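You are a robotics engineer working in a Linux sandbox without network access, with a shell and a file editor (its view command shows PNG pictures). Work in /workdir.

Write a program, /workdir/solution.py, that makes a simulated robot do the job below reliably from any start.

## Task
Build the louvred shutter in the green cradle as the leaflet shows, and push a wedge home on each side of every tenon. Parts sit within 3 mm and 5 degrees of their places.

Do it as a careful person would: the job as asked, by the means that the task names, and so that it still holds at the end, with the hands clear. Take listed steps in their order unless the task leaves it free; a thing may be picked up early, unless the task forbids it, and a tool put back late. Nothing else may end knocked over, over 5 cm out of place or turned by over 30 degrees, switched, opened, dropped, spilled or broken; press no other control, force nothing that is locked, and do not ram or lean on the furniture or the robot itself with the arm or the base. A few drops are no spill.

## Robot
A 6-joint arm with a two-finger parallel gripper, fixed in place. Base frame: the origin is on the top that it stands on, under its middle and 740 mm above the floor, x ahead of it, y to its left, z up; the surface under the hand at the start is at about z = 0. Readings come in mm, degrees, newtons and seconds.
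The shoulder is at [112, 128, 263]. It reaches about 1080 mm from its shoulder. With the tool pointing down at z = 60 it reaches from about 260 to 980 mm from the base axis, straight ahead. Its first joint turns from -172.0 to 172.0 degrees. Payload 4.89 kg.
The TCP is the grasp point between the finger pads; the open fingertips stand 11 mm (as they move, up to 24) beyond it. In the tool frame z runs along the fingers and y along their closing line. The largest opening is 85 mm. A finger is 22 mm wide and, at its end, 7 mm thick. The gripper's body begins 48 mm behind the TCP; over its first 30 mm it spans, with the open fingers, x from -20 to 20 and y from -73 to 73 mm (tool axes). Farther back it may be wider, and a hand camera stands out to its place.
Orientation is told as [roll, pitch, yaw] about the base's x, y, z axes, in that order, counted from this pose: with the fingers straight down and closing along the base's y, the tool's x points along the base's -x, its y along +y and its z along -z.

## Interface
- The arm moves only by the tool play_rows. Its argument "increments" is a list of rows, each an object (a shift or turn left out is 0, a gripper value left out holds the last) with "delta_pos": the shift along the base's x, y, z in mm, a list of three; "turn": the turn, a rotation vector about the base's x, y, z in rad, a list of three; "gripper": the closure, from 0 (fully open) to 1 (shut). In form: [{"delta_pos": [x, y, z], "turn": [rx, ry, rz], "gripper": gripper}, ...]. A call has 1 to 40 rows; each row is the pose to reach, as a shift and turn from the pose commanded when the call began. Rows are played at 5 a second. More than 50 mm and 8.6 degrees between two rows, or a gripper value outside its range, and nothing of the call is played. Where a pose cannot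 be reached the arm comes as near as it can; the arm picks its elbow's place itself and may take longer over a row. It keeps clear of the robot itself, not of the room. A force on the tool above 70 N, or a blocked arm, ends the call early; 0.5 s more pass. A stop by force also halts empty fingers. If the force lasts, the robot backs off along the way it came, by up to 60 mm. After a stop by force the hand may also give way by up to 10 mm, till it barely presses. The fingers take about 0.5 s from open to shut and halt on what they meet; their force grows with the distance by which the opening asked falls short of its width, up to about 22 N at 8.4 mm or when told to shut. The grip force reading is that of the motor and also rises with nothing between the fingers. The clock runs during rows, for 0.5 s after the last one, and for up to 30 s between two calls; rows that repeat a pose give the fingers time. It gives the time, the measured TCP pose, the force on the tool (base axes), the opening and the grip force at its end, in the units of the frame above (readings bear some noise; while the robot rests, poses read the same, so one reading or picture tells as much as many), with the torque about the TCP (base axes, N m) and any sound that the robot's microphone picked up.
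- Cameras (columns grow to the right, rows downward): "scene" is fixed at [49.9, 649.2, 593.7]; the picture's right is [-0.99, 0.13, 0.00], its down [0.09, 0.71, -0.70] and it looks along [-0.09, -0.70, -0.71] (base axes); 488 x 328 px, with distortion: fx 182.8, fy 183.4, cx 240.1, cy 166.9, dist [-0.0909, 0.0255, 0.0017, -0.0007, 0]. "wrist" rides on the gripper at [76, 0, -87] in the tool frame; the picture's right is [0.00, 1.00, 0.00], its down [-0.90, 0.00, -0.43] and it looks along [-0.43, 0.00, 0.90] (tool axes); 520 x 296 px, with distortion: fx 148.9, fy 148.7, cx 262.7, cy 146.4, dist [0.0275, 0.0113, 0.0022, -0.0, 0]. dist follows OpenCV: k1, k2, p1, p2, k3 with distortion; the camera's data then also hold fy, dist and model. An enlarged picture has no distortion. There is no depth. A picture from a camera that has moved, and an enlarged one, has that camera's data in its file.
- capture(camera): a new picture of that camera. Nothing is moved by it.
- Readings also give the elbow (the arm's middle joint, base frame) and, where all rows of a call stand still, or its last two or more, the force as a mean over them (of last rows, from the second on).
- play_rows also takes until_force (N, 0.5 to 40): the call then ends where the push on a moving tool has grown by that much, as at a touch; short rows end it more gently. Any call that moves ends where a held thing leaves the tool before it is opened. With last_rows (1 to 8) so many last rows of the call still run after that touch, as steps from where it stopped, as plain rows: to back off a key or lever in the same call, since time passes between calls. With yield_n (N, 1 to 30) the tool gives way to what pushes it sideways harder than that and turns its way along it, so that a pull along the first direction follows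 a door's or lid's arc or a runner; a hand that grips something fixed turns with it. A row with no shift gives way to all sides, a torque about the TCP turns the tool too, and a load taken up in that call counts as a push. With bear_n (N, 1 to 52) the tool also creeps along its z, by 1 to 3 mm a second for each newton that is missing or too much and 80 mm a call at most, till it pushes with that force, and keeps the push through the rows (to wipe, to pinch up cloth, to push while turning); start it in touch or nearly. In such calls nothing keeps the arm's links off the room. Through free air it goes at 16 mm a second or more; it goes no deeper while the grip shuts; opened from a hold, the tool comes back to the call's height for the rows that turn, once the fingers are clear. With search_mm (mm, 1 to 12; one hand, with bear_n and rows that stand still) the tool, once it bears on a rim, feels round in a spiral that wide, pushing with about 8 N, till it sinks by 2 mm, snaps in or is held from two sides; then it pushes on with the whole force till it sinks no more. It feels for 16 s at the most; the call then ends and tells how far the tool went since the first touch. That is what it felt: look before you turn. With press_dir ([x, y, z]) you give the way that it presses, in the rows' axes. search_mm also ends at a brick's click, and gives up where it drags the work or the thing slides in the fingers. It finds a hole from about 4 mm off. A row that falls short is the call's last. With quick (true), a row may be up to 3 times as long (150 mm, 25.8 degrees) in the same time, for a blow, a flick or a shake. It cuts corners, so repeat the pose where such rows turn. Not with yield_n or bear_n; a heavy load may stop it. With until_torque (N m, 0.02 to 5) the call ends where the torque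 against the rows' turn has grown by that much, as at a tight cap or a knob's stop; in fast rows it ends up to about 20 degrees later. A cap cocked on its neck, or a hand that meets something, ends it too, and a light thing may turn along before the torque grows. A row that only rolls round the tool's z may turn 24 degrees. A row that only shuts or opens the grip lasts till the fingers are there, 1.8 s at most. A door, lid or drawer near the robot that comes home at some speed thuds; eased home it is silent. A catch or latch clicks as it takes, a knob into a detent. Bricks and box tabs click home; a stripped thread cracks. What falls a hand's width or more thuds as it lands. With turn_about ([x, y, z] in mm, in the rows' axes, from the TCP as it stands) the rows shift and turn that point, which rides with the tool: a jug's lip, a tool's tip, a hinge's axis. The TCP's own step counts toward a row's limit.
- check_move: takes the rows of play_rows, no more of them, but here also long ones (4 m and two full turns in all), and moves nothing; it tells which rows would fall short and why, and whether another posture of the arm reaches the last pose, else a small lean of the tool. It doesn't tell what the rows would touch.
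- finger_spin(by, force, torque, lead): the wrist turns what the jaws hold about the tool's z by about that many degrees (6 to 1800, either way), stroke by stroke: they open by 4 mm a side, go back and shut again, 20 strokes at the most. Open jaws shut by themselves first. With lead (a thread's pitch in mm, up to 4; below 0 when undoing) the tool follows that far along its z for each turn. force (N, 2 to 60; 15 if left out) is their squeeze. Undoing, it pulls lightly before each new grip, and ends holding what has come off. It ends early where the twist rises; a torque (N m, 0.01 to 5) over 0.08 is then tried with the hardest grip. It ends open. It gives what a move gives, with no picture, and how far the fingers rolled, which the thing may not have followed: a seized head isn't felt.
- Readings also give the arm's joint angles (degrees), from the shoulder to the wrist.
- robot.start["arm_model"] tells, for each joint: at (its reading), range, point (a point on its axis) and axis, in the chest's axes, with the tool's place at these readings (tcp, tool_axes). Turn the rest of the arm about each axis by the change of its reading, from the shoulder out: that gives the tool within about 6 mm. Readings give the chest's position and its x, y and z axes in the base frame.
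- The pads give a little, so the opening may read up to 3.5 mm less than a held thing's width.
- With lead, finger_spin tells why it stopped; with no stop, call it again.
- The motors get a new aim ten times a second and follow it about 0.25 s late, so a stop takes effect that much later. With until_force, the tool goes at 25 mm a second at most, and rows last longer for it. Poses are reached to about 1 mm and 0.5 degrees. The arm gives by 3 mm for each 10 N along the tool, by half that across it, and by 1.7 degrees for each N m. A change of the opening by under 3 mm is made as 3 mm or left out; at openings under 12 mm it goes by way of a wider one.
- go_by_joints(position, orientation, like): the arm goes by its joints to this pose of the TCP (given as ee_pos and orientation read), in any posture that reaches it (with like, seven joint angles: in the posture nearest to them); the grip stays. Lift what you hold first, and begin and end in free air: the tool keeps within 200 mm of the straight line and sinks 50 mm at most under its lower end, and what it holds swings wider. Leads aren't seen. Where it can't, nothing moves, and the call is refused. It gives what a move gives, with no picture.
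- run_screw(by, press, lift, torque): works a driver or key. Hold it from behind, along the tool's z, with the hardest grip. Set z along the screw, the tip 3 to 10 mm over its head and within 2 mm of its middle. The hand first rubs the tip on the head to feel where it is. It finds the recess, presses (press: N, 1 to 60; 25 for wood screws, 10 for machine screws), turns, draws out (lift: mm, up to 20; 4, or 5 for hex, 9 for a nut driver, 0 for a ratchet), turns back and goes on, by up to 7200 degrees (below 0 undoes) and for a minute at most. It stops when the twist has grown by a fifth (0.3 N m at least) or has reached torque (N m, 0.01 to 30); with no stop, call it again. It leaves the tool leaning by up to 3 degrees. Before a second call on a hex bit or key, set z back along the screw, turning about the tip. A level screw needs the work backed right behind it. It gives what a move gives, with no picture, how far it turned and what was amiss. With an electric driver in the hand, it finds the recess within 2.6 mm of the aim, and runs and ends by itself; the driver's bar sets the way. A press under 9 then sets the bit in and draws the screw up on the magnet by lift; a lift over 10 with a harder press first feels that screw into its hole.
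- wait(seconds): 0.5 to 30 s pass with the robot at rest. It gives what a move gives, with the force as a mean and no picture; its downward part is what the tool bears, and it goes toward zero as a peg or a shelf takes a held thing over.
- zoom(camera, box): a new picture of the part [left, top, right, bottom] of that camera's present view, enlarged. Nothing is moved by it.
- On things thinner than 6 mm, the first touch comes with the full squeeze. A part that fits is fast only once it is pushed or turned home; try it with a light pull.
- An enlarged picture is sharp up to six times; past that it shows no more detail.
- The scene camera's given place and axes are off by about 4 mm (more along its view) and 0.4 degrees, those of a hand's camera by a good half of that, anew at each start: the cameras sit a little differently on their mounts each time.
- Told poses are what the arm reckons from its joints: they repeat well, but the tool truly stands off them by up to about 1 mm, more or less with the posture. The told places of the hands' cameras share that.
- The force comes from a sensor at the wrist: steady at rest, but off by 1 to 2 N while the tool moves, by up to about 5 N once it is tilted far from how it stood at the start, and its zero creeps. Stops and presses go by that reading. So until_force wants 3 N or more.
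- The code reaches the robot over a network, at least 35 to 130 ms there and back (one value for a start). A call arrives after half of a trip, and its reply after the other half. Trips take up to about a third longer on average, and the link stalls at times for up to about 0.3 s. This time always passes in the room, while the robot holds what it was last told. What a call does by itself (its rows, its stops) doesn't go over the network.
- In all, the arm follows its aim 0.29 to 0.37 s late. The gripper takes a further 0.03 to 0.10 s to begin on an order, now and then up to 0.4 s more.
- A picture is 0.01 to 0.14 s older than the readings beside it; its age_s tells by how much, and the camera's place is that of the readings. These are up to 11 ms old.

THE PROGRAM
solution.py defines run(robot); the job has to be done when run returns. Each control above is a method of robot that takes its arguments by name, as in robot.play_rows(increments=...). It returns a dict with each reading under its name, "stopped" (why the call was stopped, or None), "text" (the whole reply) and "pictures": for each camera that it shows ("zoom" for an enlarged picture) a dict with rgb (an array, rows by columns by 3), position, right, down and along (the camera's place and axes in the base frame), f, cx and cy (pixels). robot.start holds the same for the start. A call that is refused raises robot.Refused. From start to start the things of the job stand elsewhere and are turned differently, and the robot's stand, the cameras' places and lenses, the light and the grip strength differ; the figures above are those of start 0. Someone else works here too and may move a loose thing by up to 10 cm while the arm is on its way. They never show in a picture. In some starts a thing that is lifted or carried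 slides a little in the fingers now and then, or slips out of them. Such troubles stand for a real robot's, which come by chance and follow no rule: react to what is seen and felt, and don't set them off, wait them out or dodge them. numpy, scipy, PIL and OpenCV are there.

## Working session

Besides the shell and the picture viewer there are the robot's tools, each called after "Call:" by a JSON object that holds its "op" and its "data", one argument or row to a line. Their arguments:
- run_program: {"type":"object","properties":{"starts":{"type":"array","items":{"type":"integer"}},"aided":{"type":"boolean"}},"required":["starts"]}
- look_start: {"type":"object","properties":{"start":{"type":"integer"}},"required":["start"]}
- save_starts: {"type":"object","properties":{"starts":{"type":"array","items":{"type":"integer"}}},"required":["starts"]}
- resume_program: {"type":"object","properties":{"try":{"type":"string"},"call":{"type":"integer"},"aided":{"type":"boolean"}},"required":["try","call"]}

Start 0 reads:
time_s: 0.0
ee_pos: [573.3, -65.7, 331.9]
orientation: [0.0, 0.0, 0.0]
contact_force: [0.0, 0.0, 0.0]
ft_torque: [0.0, 0.0, 0.0]
gripper_width: 85.1
grip_force: 0.1
joint angles: [-22.3, 3.3, 0.0, 103.5, 106.8, 90.0, -22.3]
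elbow: [85.2, -3.0, 687.0]
chest position: [-0.0, 0.1, 263.1]
chest axes: [[1.0, 0.0, 0.0], [0.0, 1.0, 0.0], [0.0, 0.0, 1.0]]
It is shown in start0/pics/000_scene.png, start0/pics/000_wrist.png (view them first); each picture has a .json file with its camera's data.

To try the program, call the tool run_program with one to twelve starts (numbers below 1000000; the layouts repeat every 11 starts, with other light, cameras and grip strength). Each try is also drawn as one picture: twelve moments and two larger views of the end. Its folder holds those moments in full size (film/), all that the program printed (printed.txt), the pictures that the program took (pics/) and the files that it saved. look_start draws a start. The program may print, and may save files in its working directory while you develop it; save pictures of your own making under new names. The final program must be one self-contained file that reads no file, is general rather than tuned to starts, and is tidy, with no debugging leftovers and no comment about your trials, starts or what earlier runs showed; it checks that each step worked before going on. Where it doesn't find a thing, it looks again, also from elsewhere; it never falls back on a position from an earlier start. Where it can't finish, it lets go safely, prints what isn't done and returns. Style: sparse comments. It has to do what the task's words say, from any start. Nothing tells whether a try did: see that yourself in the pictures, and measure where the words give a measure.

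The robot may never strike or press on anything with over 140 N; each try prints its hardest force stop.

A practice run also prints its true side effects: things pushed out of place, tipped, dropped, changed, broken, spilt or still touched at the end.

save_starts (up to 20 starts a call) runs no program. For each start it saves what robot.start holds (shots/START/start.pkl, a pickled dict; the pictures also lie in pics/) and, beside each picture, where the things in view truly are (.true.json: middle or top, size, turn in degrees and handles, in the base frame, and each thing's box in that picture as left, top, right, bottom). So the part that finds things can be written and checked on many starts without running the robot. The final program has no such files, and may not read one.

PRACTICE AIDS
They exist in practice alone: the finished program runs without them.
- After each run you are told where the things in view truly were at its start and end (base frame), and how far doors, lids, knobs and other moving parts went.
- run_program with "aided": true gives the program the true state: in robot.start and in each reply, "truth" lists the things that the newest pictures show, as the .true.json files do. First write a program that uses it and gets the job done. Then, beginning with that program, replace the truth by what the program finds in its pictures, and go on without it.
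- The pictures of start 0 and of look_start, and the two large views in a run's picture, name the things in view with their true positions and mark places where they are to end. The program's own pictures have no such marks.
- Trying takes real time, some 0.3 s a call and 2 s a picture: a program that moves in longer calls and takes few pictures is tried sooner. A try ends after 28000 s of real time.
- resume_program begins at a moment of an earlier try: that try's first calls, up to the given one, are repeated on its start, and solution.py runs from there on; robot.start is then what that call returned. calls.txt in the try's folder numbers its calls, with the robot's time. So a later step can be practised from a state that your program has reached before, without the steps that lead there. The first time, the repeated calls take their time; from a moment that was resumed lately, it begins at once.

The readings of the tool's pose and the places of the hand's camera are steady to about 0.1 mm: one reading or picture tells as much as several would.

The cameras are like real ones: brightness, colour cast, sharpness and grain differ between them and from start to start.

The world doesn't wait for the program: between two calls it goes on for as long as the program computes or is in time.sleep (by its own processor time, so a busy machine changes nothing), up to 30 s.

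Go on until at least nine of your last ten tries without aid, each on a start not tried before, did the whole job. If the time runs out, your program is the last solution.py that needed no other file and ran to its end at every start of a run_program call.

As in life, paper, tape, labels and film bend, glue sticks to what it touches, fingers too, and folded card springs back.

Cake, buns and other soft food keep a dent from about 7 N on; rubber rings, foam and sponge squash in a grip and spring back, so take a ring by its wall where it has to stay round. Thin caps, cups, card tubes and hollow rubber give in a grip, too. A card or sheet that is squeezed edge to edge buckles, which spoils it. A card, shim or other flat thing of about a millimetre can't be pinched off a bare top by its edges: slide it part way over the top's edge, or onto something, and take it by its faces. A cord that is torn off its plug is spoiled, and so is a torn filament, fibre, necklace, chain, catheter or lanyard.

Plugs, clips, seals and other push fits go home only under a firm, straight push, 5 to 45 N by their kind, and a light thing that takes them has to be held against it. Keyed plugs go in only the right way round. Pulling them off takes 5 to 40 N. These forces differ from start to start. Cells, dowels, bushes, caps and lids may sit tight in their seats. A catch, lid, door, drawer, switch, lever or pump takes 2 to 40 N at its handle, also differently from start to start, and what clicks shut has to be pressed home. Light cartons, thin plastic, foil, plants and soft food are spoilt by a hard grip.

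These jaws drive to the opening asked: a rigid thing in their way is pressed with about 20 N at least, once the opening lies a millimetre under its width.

```bash
cd /workdir; ls -laR . | head -50; cat start0/pics/*.json; nproc; free -g; python3 -c "import cv2, scipy, numpy, sys; print(cv2.__version__, scipy.__version__, numpy.__version__, sys.version)"
```

```text
.:
total 16
drwxr-xr-x  4 agent agent 4096 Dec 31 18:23 .
drwxr-xr-x 22 root  root  4096 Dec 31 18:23 ..
drwxr-xr-x  2 agent agent 4096 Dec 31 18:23 pics
drwxr-xr-x  3 agent agent 4096 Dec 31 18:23 start0

./pics:
total 8
drwxr-xr-x 2 agent agent 4096 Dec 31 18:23 .
drwxr-xr-x 4 agent agent 4096 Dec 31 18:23 ..

./start0:
total 12
drwxr-xr-x 3 agent agent 4096 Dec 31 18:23 .
drwxr-xr-x 4 agent agent 4096 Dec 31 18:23 ..
drwxr-xr-x 2 agent agent 4096 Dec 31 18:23 pics

./start0/pics:
total 556
drwxr-xr-x 2 agent agent   4096 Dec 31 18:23 .
drwxr-xr-x 3 agent agent   4096 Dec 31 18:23 ..
-rw-r--r-- 1 agent agent    272 Jan  1  1970 000_scene.json
-rw-r--r-- 1 agent agent 279113 Jan  1  1970 000_scene.png
-rw-r--r-- 1 agent agent    268 Jan  1  1970 000_wrist.json
-rw-r--r-- 1 agent agent 267032 Jan  1  1970 000_wrist.png
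{"position": [49.9, 649.2, 593.7], "right": [-0.9916, 0.129, 0.0], "down": [0.0917, 0.7051, -0.7031], "along": [-0.0907, -0.6973, -0.7111], "f": 182.8, "cx": 240.1, "cy": 166.9, "fy": 183.4, "dist": [-0.0909, 0.0255, 0.0017, -0.0007, 0], "model": "radial", "age_s": 0.021}{"position": [498.2, -65.8, 418.6], "right": [-0.0008, 1.0, -0.0008], "down": [0.9027, 0.001, 0.4303], "along": [0.4303, -0.0005, -0.9027], "f": 148.9, "cx": 262.7, "cy": 146.4, "fy": 148.7, "dist": [0.0275, 0.0113, 0.0022, -0.0, 0], "model": "radial", "age_s": 0.029}2
               total        used        free      shared  buff/cache   available
Mem:               3           0           3           0           0           3
Swap:              0           0           0
4.12.0 1.16.1 2.3.5 3.13.15 (main, Aug  5 2026, 12:25:43) [GCC 15.3.0]
```

View /workdir/start0/pics/000_scene.png

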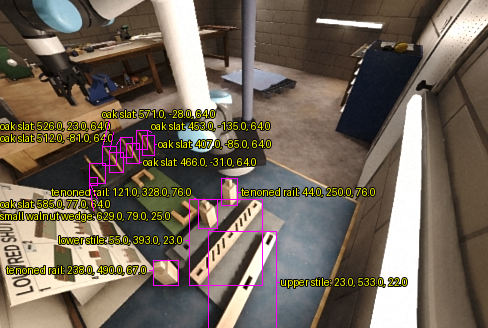

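View /workdir/start0/pics/000_wrist.png

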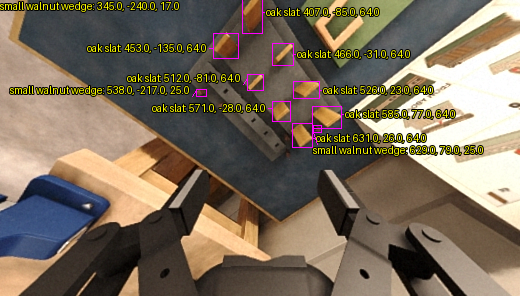

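Call:
{"op": "save_starts", "data": {
  "starts": [0,1,2,3,4,5,6,7,8,9,10]
}}

```text
shots/0: start.pkl, pics/000_scene.true.json, pics/000_wrist.true.json
shots/1: start.pkl, pics/000_scene.true.json, pics/000_wrist.true.json
shots/2: start.pkl, pics/000_scene.true.json, pics/000_wrist.true.json
shots/3: start.pkl, pics/000_scene.true.json, pics/000_wrist.true.json
shots/4: start.pkl, pics/000_scene.true.json, pics/000_wrist.true.json
shots/5: start.pkl, pics/000_scene.true.json, pics/000_wrist.true.json
shots/6: start.pkl, pics/000_scene.true.json, pics/000_wrist.true.json
shots/7: start.pkl, pics/000_scene.true.json, pics/000_wrist.true.json
shots/8: start.pkl, pics/000_scene.true.json, pics/000_wrist.true.json
shots/9: start.pkl, pics/000_scene.true.json, pics/000_wrist.true.json
shots/10: start.pkl, pics/000_scene.true.json, pics/000_wrist.true.json
```

Call:
{"op": "look_start", "data": {
  "start": 1
}}

```text
time_s: 0.0
ee_pos: [495.7, 182.2, 292.1]
orientation: [0.0, 0.0, 0.0]
contact_force: [0.0, 0.0, 0.0]
ft_torque: [0.0, 0.0, 0.0]
gripper_width: 85.1
grip_force: 0.1
joint angles: [6.2, -1.0, 0.0, 114.2, 113.1, 90.0, 6.2]
elbow: [51.8, 6.0, 687.8]
chest position: [0.1, 0.0, 263.0]
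chest axes: [[1.0, 0.0, 0.0], [0.0, 1.0, 0.0], [0.0, 0.0, 1.0]]
pictures: runs/002_start1/pics/000_scene.png, runs/002_start1/pics/000_wrist.png
```

```bash
cd /workdir; ls -R shots/0 runs; cat shots/0/pics/*.true.json; python3 -c "
import pickle
d=pickle.load(open('shots/0/start.pkl','rb'))
for k,v in d.items():
    if k=='pictures':
        for c,p in v.items(): print(c,{a:(b.shape if a=='rgb' else b) for a,b in p.items()})
    else: print(k,repr(v))
"
```

```text
runs:
002_start1

runs/002_start1:
pics

runs/002_start1/pics:
000_scene.json
000_scene.png
000_wrist.json
000_wrist.png

shots/0:
pics
start.pkl

shots/0/pics:
000_scene.json
000_scene.png
000_scene.true.json
000_wrist.json
000_wrist.png
000_wrist.true.json
{"time_s": 0.0, "things": [{"name": "lower stile", "centre": [55.0, 393.0, 23.0], "size": [320.0, 34.0, 30.0], "yaw": 45.0, "tilt": 0, "foot_top_z": [8.0, 38.0], "box": [189, 199, 262, 285]}, {"name": "upper stile", "centre": [23.0, 533.0, 22.0], "size": [320.0, 34.0, 30.0], "yaw": 52.0, "tilt": 11, "foot_top_z": [0.0, 43.0], "box": [208, 231, 276, 339]}, {"name": "tenoned rail", "centre": [44.0, 250.0, 76.0], "size": [36.0, 34.0, 133.0], "yaw": -45.0, "tilt": 0, "foot_top_z": [9.0, 142.0], "box": [221, 178, 237, 205]}, {"name": "tenoned rail", "centre": [121.0, 328.0, 76.0], "size": [36.0, 34.0, 133.0], "yaw": -45.0, "tilt": 0, "foot_top_z": [9.0, 142.0], "box": [198, 199, 217, 228]}, {"name": "tenoned rail", "centre": [238.0, 490.0, 67.0], "size": [36.0, 34.0, 133.0], "yaw": -174.0, "tilt": 0, "foot_top_z": [0.0, 133.0], "box": [153, 260, 178, 285]}, {"name": "oak slat", "centre": [407.0, -85.0, 64.0], "size": [32.0, 7.0, 111.0], "yaw": -48.0, "tilt": 0, "foot_top_z": [8.0, 119.0], "box": [142, 135, 154, 155]}, {"name": "oak slat", "centre": [453.0, -135.0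, 64.0], "size": [32.0, 7.0, 111.0], "yaw": -48.0, "tilt": 0, "foot_top_z": [8.0, 119.0], "box": [136, 130, 147, 149]}, {"name": "oak slat", "centre": [466.0, -31.0, 64.0], "size": [32.0, 7.0, 111.0], "yaw": -48.0, "tilt": 0, "foot_top_z": [8.0, 119.0], "box": [126, 143, 139, 163]}, {"name": "oak slat", "centre": [512.0, -81.0, 64.0], "size": [32.0, 7.0, 111.0], "yaw": -48.0, "tilt": 0, "foot_top_z": [8.0, 119.0], "box": [120, 137, 132, 157]}, {"name": "oak slat", "centre": [526.0, 23.0, 64.0], "size": [32.0, 7.0, 111.0], "yaw": -48.0, "tilt": 0, "foot_top_z": [8.0, 119.0], "box": [109, 152, 123, 172]}, {"name": "oak slat", "centre": [571.0, -28.0, 64.0], "size": [32.0, 7.0, 111.0], "yaw": -48.0, "tilt": 0, "foot_top_z": [8.0, 119.0], "box": [102, 146, 116, 165]}, {"name": "oak slat", "centre": [585.0, 77.0, 64.0], "size": [32.0, 7.0, 111.0], "yaw": -48.0, "tilt": 0, "foot_top_z": [8.0, 119.0], "box": [89, 163, 105, 183]}, {"name": "oak slat", "centre": [631.0, 26.0, 64.0], "size": [32.0, 7.0, 111.0], "yaw": -48.0, "tilt": 0, "foot_top_z": [8.0, 119.0]}, {"name": "small walnut wedge", "centre": [345.0, -240.0, 17.0], "size": [9.0, 12.0, 34.0], "yaw": -24.0, "tilt": 0, "foot_top_z": [0.0, 34.0]}, {"name": "small walnut wedge", "centre": [538.0, -217.0, 25.0], "size": [9.0, 12.0, 34.0], "yaw": -63.0, "tilt": 0, "foot_top_z": [8.0, 42.0]}, {"name": "small walnut wedge", "centre": [629.0, 79.0, 25.0], "size": [9.0, 12.0, 34.0], "yaw": 155.0, "tilt": 0, "foot_top_z": [8.0, 42.0], "box": [89, 177, 97, 185]}]}{"time_s": 0.0, "things": [{"name": "lower stile", "centre": [55.0, 393.0, 23.0], "size": [320.0, 34.0, 30.0], "yaw": 45.0, "tilt": 0, "foot_top_z": [8.0, 38.0]}, {"name": "upper stile", "centre": [23.0, 533.0, 22.0], "size": [320.0, 34.0, 30.0], "yaw": 52.0, "tilt": 11, "foot_top_z":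 [0.0, 43.0]}, {"name": "tenoned rail", "centre": [44.0, 250.0, 76.0], "size": [36.0, 34.0, 133.0], "yaw": -45.0, "tilt": 0, "foot_top_z": [9.0, 142.0]}, {"name": "tenoned rail", "centre": [121.0, 328.0, 76.0], "size": [36.0, 34.0, 133.0], "yaw": -45.0, "tilt": 0, "foot_top_z": [9.0, 142.0]}, {"name": "tenoned rail", "centre": [238.0, 490.0, 67.0], "size": [36.0, 34.0, 133.0], "yaw": -174.0, "tilt": 0, "foot_top_z": [0.0, 133.0]}, {"name": "oak slat", "centre": [407.0, -85.0, 64.0], "size": [32.0, 7.0, 111.0], "yaw": -48.0, "tilt": 0, "foot_top_z": [8.0, 119.0], "box": [242, -8, 262, 33]}, {"name": "oak slat", "centre": [453.0, -135.0, 64.0], "size": [32.0, 7.0, 111.0], "yaw": -48.0, "tilt": 0, "foot_top_z": [8.0, 119.0], "box": [213, 33, 238, 58]}, {"name": "oak slat", "centre": [466.0, -31.0, 64.0], "size": [32.0, 7.0, 111.0], "yaw": -48.0, "tilt": 0, "foot_top_z": [8.0, 119.0], "box": [272, 43, 293, 65]}, {"name": "oak slat", "centre": [512.0, -81.0, 64.0], "size": [32.0, 7.0, 111.0], "yaw": -48.0, "tilt": 0, "foot_top_z": [8.0, 119.0], "box": [247, 74, 263, 90]}, {"name": "oak slat", "centre": [526.0, 23.0, 64.0], "size": [32.0, 7.0, 111.0], "yaw": -48.0, "tilt": 0, "foot_top_z": [8.0, 119.0], "box": [293, 81, 319, 98]}, {"name": "oak slat", "centre": [571.0, -28.0, 64.0], "size": [32.0, 7.0, 111.0], "yaw": -48.0, "tilt": 0, "foot_top_z": [8.0, 119.0], "box": [272, 101, 290, 121]}, {"name": "oak slat", "centre": [585.0, 77.0, 64.0], "size": [32.0, 7.0, 111.0], "yaw": -48.0, "tilt": 0, "foot_top_z": [8.0, 119.0], "box": [312, 106, 341, 128]}, {"name": "oak slat", "centre": [631.0, 26.0, 64.0], "size": [32.0, 7.0, 111.0], "yaw": -48.0, "tilt": 0, "foot_top_z": [8.0, 119.0], "box": [292, 123, 312, 147]}, {"name": "small walnut wedge", "centre": [345.0, -240.0, 17.0], "size":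 [9.0, 12.0, 34.0], "yaw": -24.0, "tilt": 0, "foot_top_z": [0.0, 34.0], "box": [161, -33, 178, -12]}, {"name": "small walnut wedge", "centre": [538.0, -217.0, 25.0], "size": [9.0, 12.0, 34.0], "yaw": -63.0, "tilt": 0, "foot_top_z": [8.0, 42.0], "box": [196, 89, 206, 96]}, {"name": "small walnut wedge", "centre": [629.0, 79.0, 25.0], "size": [9.0, 12.0, 34.0], "yaw": 155.0, "tilt": 0, "foot_top_z": [8.0, 42.0], "box": [313, 125, 321, 132]}]}stopped None
text 'time_s: 0.0\nee_pos: [573.3, -65.7, 331.9]\norientation: [0.0, 0.0, 0.0]\ncontact_force: [0.0, 0.0, 0.0]\nft_torque: [0.0, 0.0, 0.0]\ngripper_width: 85.1\ngrip_force: 0.1\njoint angles: [-22.3, 3.3, 0.0, 103.5, 106.8, 90.0, -22.3]\nelbow: [85.2, -3.0, 687.0]\nchest position: [-0.0, 0.1, 263.1]\nchest axes: [[1.0, 0.0, 0.0], [0.0, 1.0, 0.0], [0.0, 0.0, 1.0]]'
time_s 0.0
ee_pos [573.3, -65.7, 331.9]
orientation [0.0, 0.0, 0.0]
contact_force [0.0, 0.0, 0.0]
ft_torque [0.0, 0.0, 0.0]
gripper_width 85.1
grip_force 0.1
joint angles [-22.3, 3.3, 0.0, 103.5, 106.8, 90.0, -22.3]
elbow [85.2, -3.0, 687.0]
chest position [-0.0, 0.1, 263.1]
chest axes [[1.0, 0.0, 0.0], [0.0, 1.0, 0.0], [0.0, 0.0, 1.0]]
scene {'position': array([ 49.9, 649.2, 593.7]), 'right': array([-0.9916,  0.129 ,  0.    ]), 'down': array([ 0.0917,  0.7051, -0.7031]), 'along': array([-0.0907, -0.6973, -0.7111]), 'f': 182.8, 'cx': 240.1, 'cy': 166.9, 'fy': 183.4, 'dist': array([-0.0909,  0.0255,  0.0017, -0.0007,  0.    ]), 'model': 'radial', 'age_s': 0.021, 'rgb': (328, 488, 3)}
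wrist {'position': array([498.2, -65.8, 418.6]), 'right': array([-8.e-04,  1.e+00, -8.e-04]), 'down': array([0.9027, 0.001 , 0.4303]), 'along': array([ 4.303e-01, -5.000e-04, -9.027e-01]), 'f': 148.9, 'cx': 262.7, 'cy': 146.4, 'fy': 148.7, 'dist': array([ 0.0275,  0.0113,  0.0022, -0.    ,  0.    ]), 'model': 'radial', 'age_s': 0.029, 'rgb': (296, 520, 3)}
arm_model {'at': [-22.29, 3.31, 0.0, 103.5, 106.82, 90.01, -22.33], 'range': [[-170.0, 170.0], [-95.0, 112.0], [0.0, 0.0], [2.0, 164.0], [-66.0, 273.0], [-170.0, 170.0], [-175.0, 175.0]], 'point': [[60.0, 0.0, 0.0], [112.3, 127.7, 0.0], [112.3, 127.7, 0.0], [85.4, -2.8, 424.3], [432.6, -145.2, 311.0], [480.8, -27.7, 311.0], [573.3, -65.6, 211.0]], 'axis': [[0.0, 0.0, 1.0], [0.3793, 0.9253, 0.0], [0.0, 0.0, 0.0], [0.3793, 0.9253, 0.0], [-0.3793, -0.9253, 0.0], [-0.9253, 0.3793, -0.0002], [0.0001, -0.0002, -1.0]], 'slides': [False, False, False, False, False, False, False], 'tcp': [573.3, -65.6, 68.9], 'tool_axes': [[-1.0, -0.0008, -0.0001], [-0.0008, 1.0, -0.0002], [0.0001, -0.0002, -1.0]]}
```

View /workdir/runs/002_start1/pics/000_scene.png

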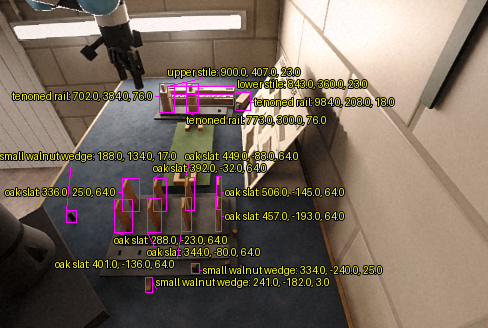

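```bash
cd /workdir; cat > tools_list.py <<'E'
import json,pickle,sys
for s in range(11):
    d=pickle.load(open(f'shots/{s}/start.pkl','rb'))
    print('==',s,d['ee_pos'],d['orientation'],'scene',d['pictures']['scene']['position'],d['pictures']['scene']['along'],d['pictures']['scene']['f'],d['pictures']['scene']['rgb'].shape,'wrist',d['pictures']['wrist']['f'],d['pictures']['wrist']['rgb'].shape, d['pictures']['wrist']['position']-d['ee_pos'],d['pictures']['wrist']['along'])
    t=json.load(open(f'shots/{s}/pics/000_scene.true.json'))
    for x in t['things']:
        print('  ',x['name'],x['centre'],x['size'],x['yaw'],x['tilt'],x['foot_top_z'],{k:v for k,v in x.items() if k not in('name','centre','size','yaw','tilt','foot_top_z','box')})
E
python3 tools_list.py
python3 -c "
from PIL import Image
ims=[Image.open(f'shots/{s}/pics/000_scene.png') for s in range(11)]
W=max(i.width for i in ims);H=max(i.height for i in ims)
o=Image.new('RGB',(W*3,H*4))
for k,i in enumerate(ims): o.paste(i,((k%3)*W,(k//3)*H))
o.save('pics/all_scene.png')
ims=[Image.open(f'shots/{s}/pics/000_wrist.png') for s in range(11)]
W=max(i.width for i in ims);H=max(i.height for i in ims)
o=Image.new('RGB',(W*3,H*4))
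for k,i in enumerate(ims): o.paste(i,((k%3)*W,(k//3)*H))
o.save('pics/all_wrist.png')
"
```

```text
== 0 [573.3, -65.7, 331.9] [0.0, 0.0, 0.0] scene [ 49.9 649.2 593.7] [-0.0907 -0.6973 -0.7111] 182.8 (328, 488, 3) wrist 148.9 (296, 520, 3) [-75.1  -0.1  86.7] [ 4.303e-01 -5.000e-04 -9.027e-01]
   lower stile [55.0, 393.0, 23.0] [320.0, 34.0, 30.0] 45.0 0 [8.0, 38.0] {}
   upper stile [23.0, 533.0, 22.0] [320.0, 34.0, 30.0] 52.0 11 [0.0, 43.0] {}
   tenoned rail [44.0, 250.0, 76.0] [36.0, 34.0, 133.0] -45.0 0 [9.0, 142.0] {}
   tenoned rail [121.0, 328.0, 76.0] [36.0, 34.0, 133.0] -45.0 0 [9.0, 142.0] {}
   tenoned rail [238.0, 490.0, 67.0] [36.0, 34.0, 133.0] -174.0 0 [0.0, 133.0] {}
   oak slat [407.0, -85.0, 64.0] [32.0, 7.0, 111.0] -48.0 0 [8.0, 119.0] {}
   oak slat [453.0, -135.0, 64.0] [32.0, 7.0, 111.0] -48.0 0 [8.0, 119.0] {}
   oak slat [466.0, -31.0, 64.0] [32.0, 7.0, 111.0] -48.0 0 [8.0, 119.0] {}
   oak slat [512.0, -81.0, 64.0] [32.0, 7.0, 111.0] -48.0 0 [8.0, 119.0] {}
   oak slat [526.0, 23.0, 64.0] [32.0, 7.0, 111.0] -48.0 0 [8.0, 119.0] {}
   oak slat [571.0, -28.0, 64.0] [32.0, 7.0, 111.0] -48.0 0 [8.0, 119.0] {}
   oak slat [585.0, 77.0, 64.0] [32.0, 7.0, 111.0] -48.0 0 [8.0, 119.0] {}
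   oak slat [631.0, 26.0, 64.0] [32.0, 7.0, 111.0] -48.0 0 [8.0, 119.0] {}
   small walnut wedge [345.0, -240.0, 17.0] [9.0, 12.0, 34.0] -24.0 0 [0.0, 34.0] {}
   small walnut wedge [538.0, -217.0, 25.0] [9.0, 12.0, 34.0] -63.0 0 [8.0, 42.0] {}
   small walnut wedge [629.0, 79.0, 25.0] [9.0, 12.0, 34.0] 155.0 0 [8.0, 42.0] {}
== 1 [495.7, 182.2, 292.1] [0.0, 0.0, 0.0] scene [ 220.7 -499.4  593.7] [ 0.5282  0.4989 -0.6871] 257.8 (328, 488, 3) wrist 148.9 (296, 520, 3) [-75.6  -0.4  86.7] [ 0.4306 -0.001  -0.9025]
   lower stile [843.0, 360.0, 23.0] [320.0, 34.0, 30.0] -50.0 0 [8.0, 38.0] {}
   upper stile [900.0, 407.0, 23.0] [320.0, 34.0, 30.0] -50.0 0 [8.0, 38.0] {}
   tenoned rail [702.0, 384.0, 76.0] [36.0, 34.0, 133.0] -140.0 0 [9.0, 142.0] {}
   tenoned rail [773.0, 300.0, 76.0] [36.0, 34.0, 133.0] -140.0 0 [9.0, 142.0] {}
   tenoned rail [984.0, 208.0, 18.0] [36.0, 34.0, 133.0] -90.0 90 [0.0, 36.0] {}
   oak slat [336.0, 25.0, 64.0] [32.0, 7.0, 111.0] -135.0 0 [8.0, 119.0] {}
   oak slat [288.0, -23.0, 64.0] [32.0, 7.0, 111.0] -135.0 0 [8.0, 119.0] {}
   oak slat [392.0, -32.0, 64.0] [32.0, 7.0, 111.0] -135.0 0 [8.0, 119.0] {}
   oak slat [344.0, -80.0, 64.0] [32.0, 7.0, 111.0] -135.0 0 [8.0, 119.0] {}
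   oak slat [449.0, -88.0, 64.0] [32.0, 7.0, 111.0] -135.0 0 [8.0, 119.0] {}
   oak slat [401.0, -136.0, 64.0] [32.0, 7.0, 111.0] -135.0 0 [8.0, 119.0] {}
   oak slat [506.0, -145.0, 64.0] [32.0, 7.0, 111.0] -135.0 0 [8.0, 119.0] {}
   oak slat [457.0, -193.0, 64.0] [32.0, 7.0, 111.0] -135.0 0 [8.0, 119.0] {}
   small walnut wedge [241.0, -182.0, 3.0] [9.0, 12.0, 34.0] -126.0 86 [-2.0, 9.0] {}
   small walnut wedge [188.0, 134.0, 17.0] [9.0, 12.0, 34.0] 91.0 0 [0.0, 34.0] {}
   small walnut wedge [334.0, -240.0, 25.0] [9.0, 12.0, 34.0] -145.0 0 [8.0, 42.0] {}
== 2 [521.4, -44.9, 248.9] [0.0, 0.0, 0.0] scene [ 50.  499.3 753.5] [ 0.0529 -0.5646 -0.8237] 182.8 (328, 488, 3) wrist 148.9 (296, 520, 3) [-75.9  -0.4  86.4] [ 4.326e-01 -2.000e-04 -9.016e-01]
   lower stile [63.0, 428.0, 23.0] [320.0, 34.0, 30.0] 47.0 0 [8.0, 38.0] {}
   upper stile [25.0, 571.0, 22.0] [320.0, 34.0, 30.0] 24.0 5 [0.0, 44.0] {}
   tenoned rail [56.0, 285.0, 76.0] [36.0, 34.0, 133.0] -43.0 0 [9.0, 142.0] {}
   tenoned rail [130.0, 366.0, 76.0] [36.0, 34.0, 133.0] -43.0 0 [9.0, 142.0] {}
   tenoned rail [205.0, 446.0, 76.0] [36.0, 34.0, 133.0] -43.0 0 [9.0, 142.0] {}
   oak slat [400.0, -88.0, 64.0] [32.0, 7.0, 111.0] -45.0 0 [8.0, 119.0] {}
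   oak slat [448.0, -136.0, 64.0] [32.0, 7.0, 111.0] -45.0 0 [8.0, 119.0] {}
   oak slat [456.0, -32.0, 64.0] [32.0, 7.0, 111.0] -45.0 0 [8.0, 119.0] {}
   oak slat [504.0, -80.0, 64.0] [32.0, 7.0, 111.0] -45.0 0 [8.0, 119.0] {}
   oak slat [513.0, 25.0, 64.0] [32.0, 7.0, 111.0] -45.0 0 [8.0, 119.0] {}
   oak slat [561.0, -23.0, 64.0] [32.0, 7.0, 111.0] -45.0 0 [8.0, 119.0] {}
   oak slat [569.0, 81.0, 64.0] [32.0, 7.0, 111.0] -45.0 0 [8.0, 119.0] {}
   oak slat [617.0, 33.0, 64.0] [32.0, 7.0, 111.0] -45.0 0 [8.0, 119.0] {}
   small walnut wedge [511.0, -250.0, 25.0] [9.0, 12.0, 34.0] -99.0 0 [8.0, 42.0] {}
   small walnut wedge [572.0, -175.0, 25.0] [9.0, 12.0, 34.0] -63.0 0 [8.0, 42.0] {}
   small walnut wedge [631.0, 98.0, 8.0] [9.0, 12.0, 34.0] -142.0 101 [0.0, 17.0] {}
== 3 [385.0, 407.6, 260.2] [0.0, 0.0, 0.0] scene [ 50.4 499.5 593.4] [ 0.2909 -0.3639 -0.8849] 251.4 (328, 488, 3) wrist 148.9 (296, 520, 3) [-76.3  -0.1  86.6] [ 0.4322  0.0013 -0.9018]
   lower stile [69.0, 393.0, 23.0] [320.0, 34.0, 30.0] 36.0 0 [8.0, 38.0] {}
   upper stile [26.0, 453.0, 23.0] [320.0, 34.0, 30.0] 36.0 0 [8.0, 38.0] {}
   tenoned rail [35.0, 254.0, 76.0] [36.0, 34.0, 133.0] -54.0 0 [9.0, 142.0] {}
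   tenoned rail [124.0, 319.0, 76.0] [36.0, 34.0, 133.0] -54.0 0 [9.0, 142.0] {}
   tenoned rail [337.0, 461.0, 19.0] [36.0, 34.0, 133.0] 121.0 89 [0.0, 38.0] {}
   oak slat [435.0, -124.0, 64.0] [32.0, 7.0, 111.0] -45.0 0 [8.0, 119.0] {}
   oak slat [483.0, -172.0, 64.0] [32.0, 7.0, 111.0] -45.0 0 [8.0, 119.0] {}
   oak slat [491.0, -67.0, 64.0] [32.0, 7.0, 111.0] -45.0 0 [8.0, 119.0] {}
   oak slat [540.0, -115.0, 64.0] [32.0, 7.0, 111.0] -45.0 0 [8.0, 119.0] {}
   oak slat [548.0, -11.0, 64.0] [32.0, 7.0, 111.0] -45.0 0 [8.0, 119.0] {}
   oak slat [596.0, -59.0, 64.0] [32.0, 7.0, 111.0] -45.0 0 [8.0, 119.0] {}
   oak slat [605.0, 46.0, 64.0] [32.0, 7.0, 111.0] -45.0 0 [8.0, 119.0] {}
   oak slat [653.0, -2.0, 64.0] [32.0, 7.0, 111.0] -45.0 0 [8.0, 119.0] {}
   small walnut wedge [408.0, -305.0, 17.0] [9.0, 12.0, 34.0] -132.0 0 [0.0, 34.0] {}
   small walnut wedge [568.0, -224.0, 25.0] [9.0, 12.0, 34.0] -37.0 0 [8.0, 42.0] {}
   small walnut wedge [658.0, -71.0, 25.0] [9.0, 12.0, 34.0] 134.0 0 [8.0, 42.0] {}
== 4 [436.3, 46.6, 343.6] [0.0, 0.1, -0.1] scene [ 219.2 -498.1  752.2] [-0.2625  0.6072 -0.7499] 210.7 (328, 488, 3) wrist 148.9 (296, 520, 3) [-75.3   0.1  86.6] [ 0.4288 -0.0014 -0.9035]
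   lower stile [854.0, 389.0, 23.0] [320.0, 34.0, 30.0] -50.0 0 [8.0, 38.0] {}
   upper stile [910.0, 437.0, 23.0] [320.0, 34.0, 30.0] -50.0 0 [8.0, 38.0] {}
   tenoned rail [712.0, 414.0, 76.0] [36.0, 34.0, 133.0] -140.0 0 [9.0, 142.0] {}
   tenoned rail [783.0, 330.0, 76.0] [36.0, 34.0, 133.0] -140.0 0 [9.0, 142.0] {}
   tenoned rail [987.0, 164.0, 17.0] [36.0, 34.0, 133.0] 55.0 90 [0.0, 34.0] {}
   oak slat [336.0, 25.0, 64.0] [32.0, 7.0, 111.0] -135.0 0 [8.0, 119.0] {}
   oak slat [288.0, -23.0, 64.0] [32.0, 7.0, 111.0] -135.0 0 [8.0, 119.0] {}
   oak slat [392.0, -32.0, 64.0] [32.0, 7.0, 111.0] -135.0 0 [8.0, 119.0] {}
   oak slat [344.0, -80.0, 64.0] [32.0, 7.0, 111.0] -135.0 0 [8.0, 119.0] {}
   oak slat [449.0, -88.0, 64.0] [32.0, 7.0, 111.0] -135.0 0 [8.0, 119.0] {}
   oak slat [401.0, -136.0, 64.0] [32.0, 7.0, 111.0] -135.0 0 [8.0, 119.0] {}
   oak slat [506.0, -145.0, 64.0] [32.0, 7.0, 111.0] -135.0 0 [8.0, 119.0] {}
   oak slat [457.0, -193.0, 64.0] [32.0, 7.0, 111.0] -135.0 0 [8.0, 119.0] {}
   small walnut wedge [235.0, -121.0, 25.0] [9.0, 12.0, 34.0] -175.0 0 [8.0, 42.0] {}
   small walnut wedge [235.0, 140.0, 17.0] [9.0, 12.0, 34.0] -44.0 0 [0.0, 34.0] {}
   small walnut wedge [467.0, -258.0, 17.0] [9.0, 12.0, 34.0] 124.0 0 [0.0, 34.0] {}
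== 5 [387.7, 221.7, 328.2] [-0.1, 0.0, 0.0] scene [ 50.3 499.8 593.3] [ 0.2649 -0.1362 -0.9546] 182.8 (328, 488, 3) wrist 148.9 (296, 520, 3) [-76.7  -0.1  85.9] [ 4.301e-01 -2.000e-04 -9.028e-01]
   lower stile [66.0, 350.0, 23.0] [320.0, 34.0, 30.0] 48.0 0 [8.0, 38.0] {}
   upper stile [-14.0, 439.0, 23.0] [320.0, 34.0, 30.0] -155.0 6 [0.0, 45.0] {}
   tenoned rail [61.0, 207.0, 76.0] [36.0, 34.0, 133.0] -42.0 0 [9.0, 142.0] {}
   tenoned rail [134.0, 289.0, 76.0] [36.0, 34.0, 133.0] -42.0 0 [9.0, 142.0] {}
   tenoned rail [208.0, 371.0, 76.0] [36.0, 34.0, 133.0] -42.0 0 [9.0, 142.0] {}
   oak slat [400.0, -159.0, 64.0] [32.0, 7.0, 111.0] -45.0 0 [8.0, 119.0] {}
   oak slat [448.0, -207.0, 64.0] [32.0, 7.0, 111.0] -45.0 0 [8.0, 119.0] {}
   oak slat [456.0, -103.0, 64.0] [32.0, 7.0, 111.0] -45.0 0 [8.0, 119.0] {}
   oak slat [504.0, -151.0, 64.0] [32.0, 7.0, 111.0] -45.0 0 [8.0, 119.0] {}
   oak slat [513.0, -46.0, 64.0] [32.0, 7.0, 111.0] -45.0 0 [8.0, 119.0] {}
   oak slat [561.0, -94.0, 64.0] [32.0, 7.0, 111.0] -45.0 0 [8.0, 119.0] {}
   oak slat [569.0, 11.0, 64.0] [32.0, 7.0, 111.0] -45.0 0 [8.0, 119.0] {}
   oak slat [617.0, -37.0, 64.0] [32.0, 7.0, 111.0] -45.0 0 [8.0, 119.0] {}
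   small walnut wedge [327.0, -193.0, 17.0] [9.0, 12.0, 34.0] 58.0 0 [0.0, 34.0] {}
   small walnut wedge [289.0, -248.0, 17.0] [9.0, 12.0, 34.0] -113.0 0 [0.0, 34.0] {}
   small walnut wedge [634.0, -72.0, 25.0] [9.0, 12.0, 34.0] 82.0 0 [8.0, 42.0] {}
== 6 [311.5, 312.3, 271.6] [-0.3, -0.2, 0.3] scene [  50.7 -649.3  593.8] [ 0.5964  0.5702 -0.565 ] 277.6 (328, 488, 3) wrist 148.9 (296, 520, 3) [-75.6  -0.2  86.4] [ 0.433  -0.0034 -0.9014]
   lower stile [827.0, 387.0, 23.0] [320.0, 34.0, 30.0] -41.0 0 [8.0, 38.0] {}
   upper stile [876.0, 442.0, 23.0] [320.0, 34.0, 30.0] -41.0 0 [8.0, 38.0] {}
   tenoned rail [684.0, 390.0, 76.0] [36.0, 34.0, 133.0] -131.0 0 [9.0, 142.0] {}
   tenoned rail [766.0, 318.0, 76.0] [36.0, 34.0, 133.0] -131.0 0 [9.0, 142.0] {}
   tenoned rail [848.0, 245.0, 76.0] [36.0, 34.0, 133.0] -131.0 0 [9.0, 142.0] {}
   oak slat [322.0, 17.0, 64.0] [32.0, 7.0, 111.0] -134.0 0 [8.0, 119.0] {}
   oak slat [275.0, -33.0, 64.0] [32.0, 7.0, 111.0] -134.0 0 [8.0, 119.0] {}
   oak slat [380.0, -39.0, 64.0] [32.0, 7.0, 111.0] -134.0 0 [8.0, 119.0] {}
   oak slat [333.0, -88.0, 64.0] [32.0, 7.0, 111.0] -134.0 0 [8.0, 119.0] {}
   oak slat [438.0, -94.0, 64.0] [32.0, 7.0, 111.0] -134.0 0 [8.0, 119.0] {}
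   oak slat [391.0, -143.0, 64.0] [32.0, 7.0, 111.0] -134.0 0 [8.0, 119.0] {}
   oak slat [496.0, -149.0, 64.0] [32.0, 7.0, 111.0] -134.0 0 [8.0, 119.0] {}
   oak slat [449.0, -198.0, 64.0] [32.0, 7.0, 111.0] -134.0 0 [8.0, 119.0] {}
   small walnut wedge [247.0, 118.0, 17.0] [9.0, 12.0, 34.0] 12.0 0 [0.0, 34.0] {}
   small walnut wedge [263.0, -87.0, 11.0] [9.0, 12.0, 34.0] -42.0 86 [6.0, 17.0] {}
   small walnut wedge [293.0, -152.0, 25.0] [9.0, 12.0, 34.0] -44.0 0 [8.0, 42.0] {}
== 7 [424.0, -195.7, 322.2] [0.0, 0.0, 0.0] scene [400.4 499.2 593.6] [ 0.3103 -0.6317 -0.7104] 250.8 (328, 488, 3) wrist 148.9 (296, 520, 3) [-75.1   0.6  86.3] [ 0.4305  0.0011 -0.9026]
   lower stile [832.0, 387.0, 23.0] [320.0, 34.0, 30.0] -53.0 0 [8.0, 38.0] {}
   upper stile [891.0, 431.0, 23.0] [320.0, 34.0, 30.0] -53.0 0 [8.0, 38.0] {}
   tenoned rail [692.0, 419.0, 76.0] [36.0, 34.0, 133.0] -143.0 0 [9.0, 142.0] {}
   tenoned rail [759.0, 331.0, 76.0] [36.0, 34.0, 133.0] -143.0 0 [9.0, 142.0] {}
   tenoned rail [959.0, 205.0, 17.0] [36.0, 34.0, 133.0] -122.0 90 [0.0, 34.0] {}
   oak slat [336.0, 25.0, 64.0] [32.0, 7.0, 111.0] -135.0 0 [8.0, 119.0] {}
   oak slat [288.0, -23.0, 64.0] [32.0, 7.0, 111.0] -135.0 0 [8.0, 119.0] {}
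   oak slat [392.0, -32.0, 64.0] [32.0, 7.0, 111.0] -135.0 0 [8.0, 119.0] {}
   oak slat [344.0, -80.0, 64.0] [32.0, 7.0, 111.0] -135.0 0 [8.0, 119.0] {}
   oak slat [449.0, -88.0, 64.0] [32.0, 7.0, 111.0] -135.0 0 [8.0, 119.0] {}
   oak slat [401.0, -136.0, 64.0] [32.0, 7.0, 111.0] -135.0 0 [8.0, 119.0] {}
   oak slat [506.0, -145.0, 64.0] [32.0, 7.0, 111.0] -135.0 0 [8.0, 119.0] {}
   oak slat [457.0, -193.0, 64.0] [32.0, 7.0, 111.0] -135.0 0 [8.0, 119.0] {}
   small walnut wedge [164.0, -72.0, 17.0] [9.0, 12.0, 34.0] -92.0 0 [0.0, 34.0] {}
   small walnut wedge [248.0, 104.0, 17.0] [9.0, 12.0, 34.0] -38.0 0 [0.0, 34.0] {}
   small walnut wedge [357.0, -237.0, 25.0] [9.0, 12.0, 34.0] -122.0 0 [8.0, 42.0] {}
== 8 [542.6, -191.0, 280.9] [-0.1, -0.1, 0.0] scene [ 50.  499.4 753.5] [ 0.0431 -0.4959 -0.8673] 208.0 (328, 488, 3) wrist 148.9 (296, 520, 3) [-75.7   0.4  86.6] [ 0.4319 -0.0017 -0.902 ]
   lower stile [39.0, 346.0, 23.0] [320.0, 34.0, 30.0] 44.0 0 [8.0, 38.0] {}
   upper stile [31.0, 480.0, 23.0] [320.0, 34.0, 30.0] 46.0 0 [8.0, 38.0] {}
   tenoned rail [24.0, 203.0, 76.0] [36.0, 34.0, 133.0] -46.0 0 [9.0, 142.0] {}
   tenoned rail [103.0, 280.0, 76.0] [36.0, 34.0, 133.0] -46.0 0 [9.0, 142.0] {}
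   tenoned rail [253.0, 462.0, 17.0] [36.0, 34.0, 133.0] 95.0 90 [0.0, 34.0] {}
   oak slat [400.0, -159.0, 64.0] [32.0, 7.0, 111.0] -45.0 0 [8.0, 119.0] {}
   oak slat [448.0, -207.0, 64.0] [32.0, 7.0, 111.0] -45.0 0 [8.0, 119.0] {}
   oak slat [456.0, -102.0, 64.0] [32.0, 7.0, 111.0] -45.0 0 [8.0, 119.0] {}
   oak slat [504.0, -151.0, 64.0] [32.0, 7.0, 111.0] -45.0 0 [8.0, 119.0] {}
   oak slat [513.0, -46.0, 64.0] [32.0, 7.0, 111.0] -45.0 0 [8.0, 119.0] {}
   oak slat [561.0, -94.0, 64.0] [32.0, 7.0, 111.0] -45.0 0 [8.0, 119.0] {}
   oak slat [569.0, 11.0, 64.0] [32.0, 7.0, 111.0] -45.0 0 [8.0, 119.0] {}
   oak slat [617.0, -37.0, 64.0] [32.0, 7.0, 111.0] -45.0 0 [8.0, 119.0] {}
   small walnut wedge [455.0, -291.0, 17.0] [9.0, 12.0, 34.0] 23.0 0 [0.0, 34.0] {}
   small walnut wedge [669.0, -130.0, 25.0] [9.0, 12.0, 34.0] 149.0 0 [8.0, 42.0] {}
   small walnut wedge [654.0, -173.0, 25.0] [9.0, 12.0, 34.0] 46.0 0 [8.0, 42.0] {}
== 9 [462.2, 358.8, 271.9] [0.0, 0.0, 0.1] scene [ 50.6 499.8 593.5] [ 0.4929 -0.1321 -0.86  ] 208.3 (328, 488, 3) wrist 148.9 (296, 520, 3) [-76.   -0.3  86.5] [ 4.305e-01  7.000e-04 -9.026e-01]
   lower stile [136.0, 344.0, 23.0] [320.0, 34.0, 30.0] 49.0 0 [8.0, 38.0] {}
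   upper stile [80.0, 392.0, 23.0] [320.0, 34.0, 30.0] 49.0 0 [8.0, 38.0] {}
   tenoned rail [133.0, 200.0, 76.0] [36.0, 34.0, 133.0] -41.0 0 [9.0, 142.0] {}
   tenoned rail [205.0, 283.0, 76.0] [36.0, 34.0, 133.0] -41.0 0 [9.0, 142.0] {}
   tenoned rail [295.0, 421.0, 75.0] [36.0, 34.0, 133.0] -45.0 0 [8.0, 141.0] {}
   oak slat [470.0, -159.0, 64.0] [32.0, 7.0, 111.0] -45.0 0 [8.0, 119.0] {}
   oak slat [518.0, -207.0, 64.0] [32.0, 7.0, 111.0] -45.0 0 [8.0, 119.0] {}
   oak slat [527.0, -103.0, 64.0] [32.0, 7.0, 111.0] -45.0 0 [8.0, 119.0] {}
   oak slat [575.0, -151.0, 64.0] [32.0, 7.0, 111.0] -45.0 0 [8.0, 119.0] {}
   oak slat [583.0, -46.0, 64.0] [32.0, 7.0, 111.0] -45.0 0 [8.0, 119.0] {}
   oak slat [631.0, -94.0, 64.0] [32.0, 7.0, 111.0] -45.0 0 [8.0, 119.0] {}
   oak slat [640.0, 11.0, 64.0] [32.0, 7.0, 111.0] -45.0 0 [8.0, 119.0] {}
   oak slat [688.0, -37.0, 64.0] [32.0, 7.0, 111.0] -45.0 0 [8.0, 119.0] {}
   small walnut wedge [436.0, -291.0, 17.0] [9.0, 12.0, 34.0] -137.0 0 [0.0, 34.0] {}
   small walnut wedge [585.0, -286.0, 25.0] [9.0, 12.0, 34.0] 89.0 0 [8.0, 42.0] {}
   small walnut wedge [734.0, -139.0, 25.0] [9.0, 12.0, 34.0] 38.0 0 [8.0, 42.0] {}
== 10 [604.3, 70.9, 336.0] [0.0, 0.0, 0.0] scene [400.  499.5 753.3] [-0.0035 -0.3443 -0.9389] 222.7 (328, 488, 3) wrist 148.9 (296, 520, 3) [-76.3  -0.2  86.7] [ 4.313e-01  3.000e-04 -9.022e-01]
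   lower stile [823.0, 377.0, 23.0] [320.0, 34.0, 30.0] -42.0 0 [8.0, 38.0] {}
   upper stile [872.0, 432.0, 23.0] [320.0, 34.0, 30.0] -42.0 0 [8.0, 38.0] {}
   tenoned rail [679.0, 382.0, 76.0] [36.0, 34.0, 133.0] -132.0 0 [9.0, 142.0] {}
   tenoned rail [761.0, 308.0, 76.0] [36.0, 34.0, 133.0] -132.0 0 [9.0, 142.0] {}
   tenoned rail [843.0, 235.0, 76.0] [36.0, 34.0, 133.0] -132.0 0 [9.0, 142.0] {}
   oak slat [336.0, 25.0, 64.0] [32.0, 7.0, 111.0] -135.0 0 [8.0, 119.0] {}
   oak slat [288.0, -23.0, 64.0] [32.0, 7.0, 111.0] -135.0 0 [8.0, 119.0] {}
   oak slat [392.0, -32.0, 64.0] [32.0, 7.0, 111.0] -135.0 0 [8.0, 119.0] {}
   oak slat [344.0, -80.0, 64.0] [32.0, 7.0, 111.0] -135.0 0 [8.0, 119.0] {}
   oak slat [449.0, -88.0, 64.0] [32.0, 7.0, 111.0] -135.0 0 [8.0, 119.0] {}
   oak slat [401.0, -136.0, 64.0] [32.0, 7.0, 111.0] -135.0 0 [8.0, 119.0] {}
   oak slat [506.0, -145.0, 64.0] [32.0, 7.0, 111.0] -135.0 0 [8.0, 119.0] {}
   oak slat [457.0, -193.0, 64.0] [32.0, 7.0, 111.0] -135.0 0 [8.0, 119.0] {}
   small walnut wedge [579.0, -160.0, 3.0] [9.0, 12.0, 34.0] 135.0 86 [-2.0, 9.0] {}
   small walnut wedge [360.0, -166.0, 25.0] [9.0, 12.0, 34.0] 120.0 0 [8.0, 42.0] {}
   small walnut wedge [359.0, -264.0, 25.0] [9.0, 12.0, 34.0] 81.0 0 [8.0, 42.0] {}
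```

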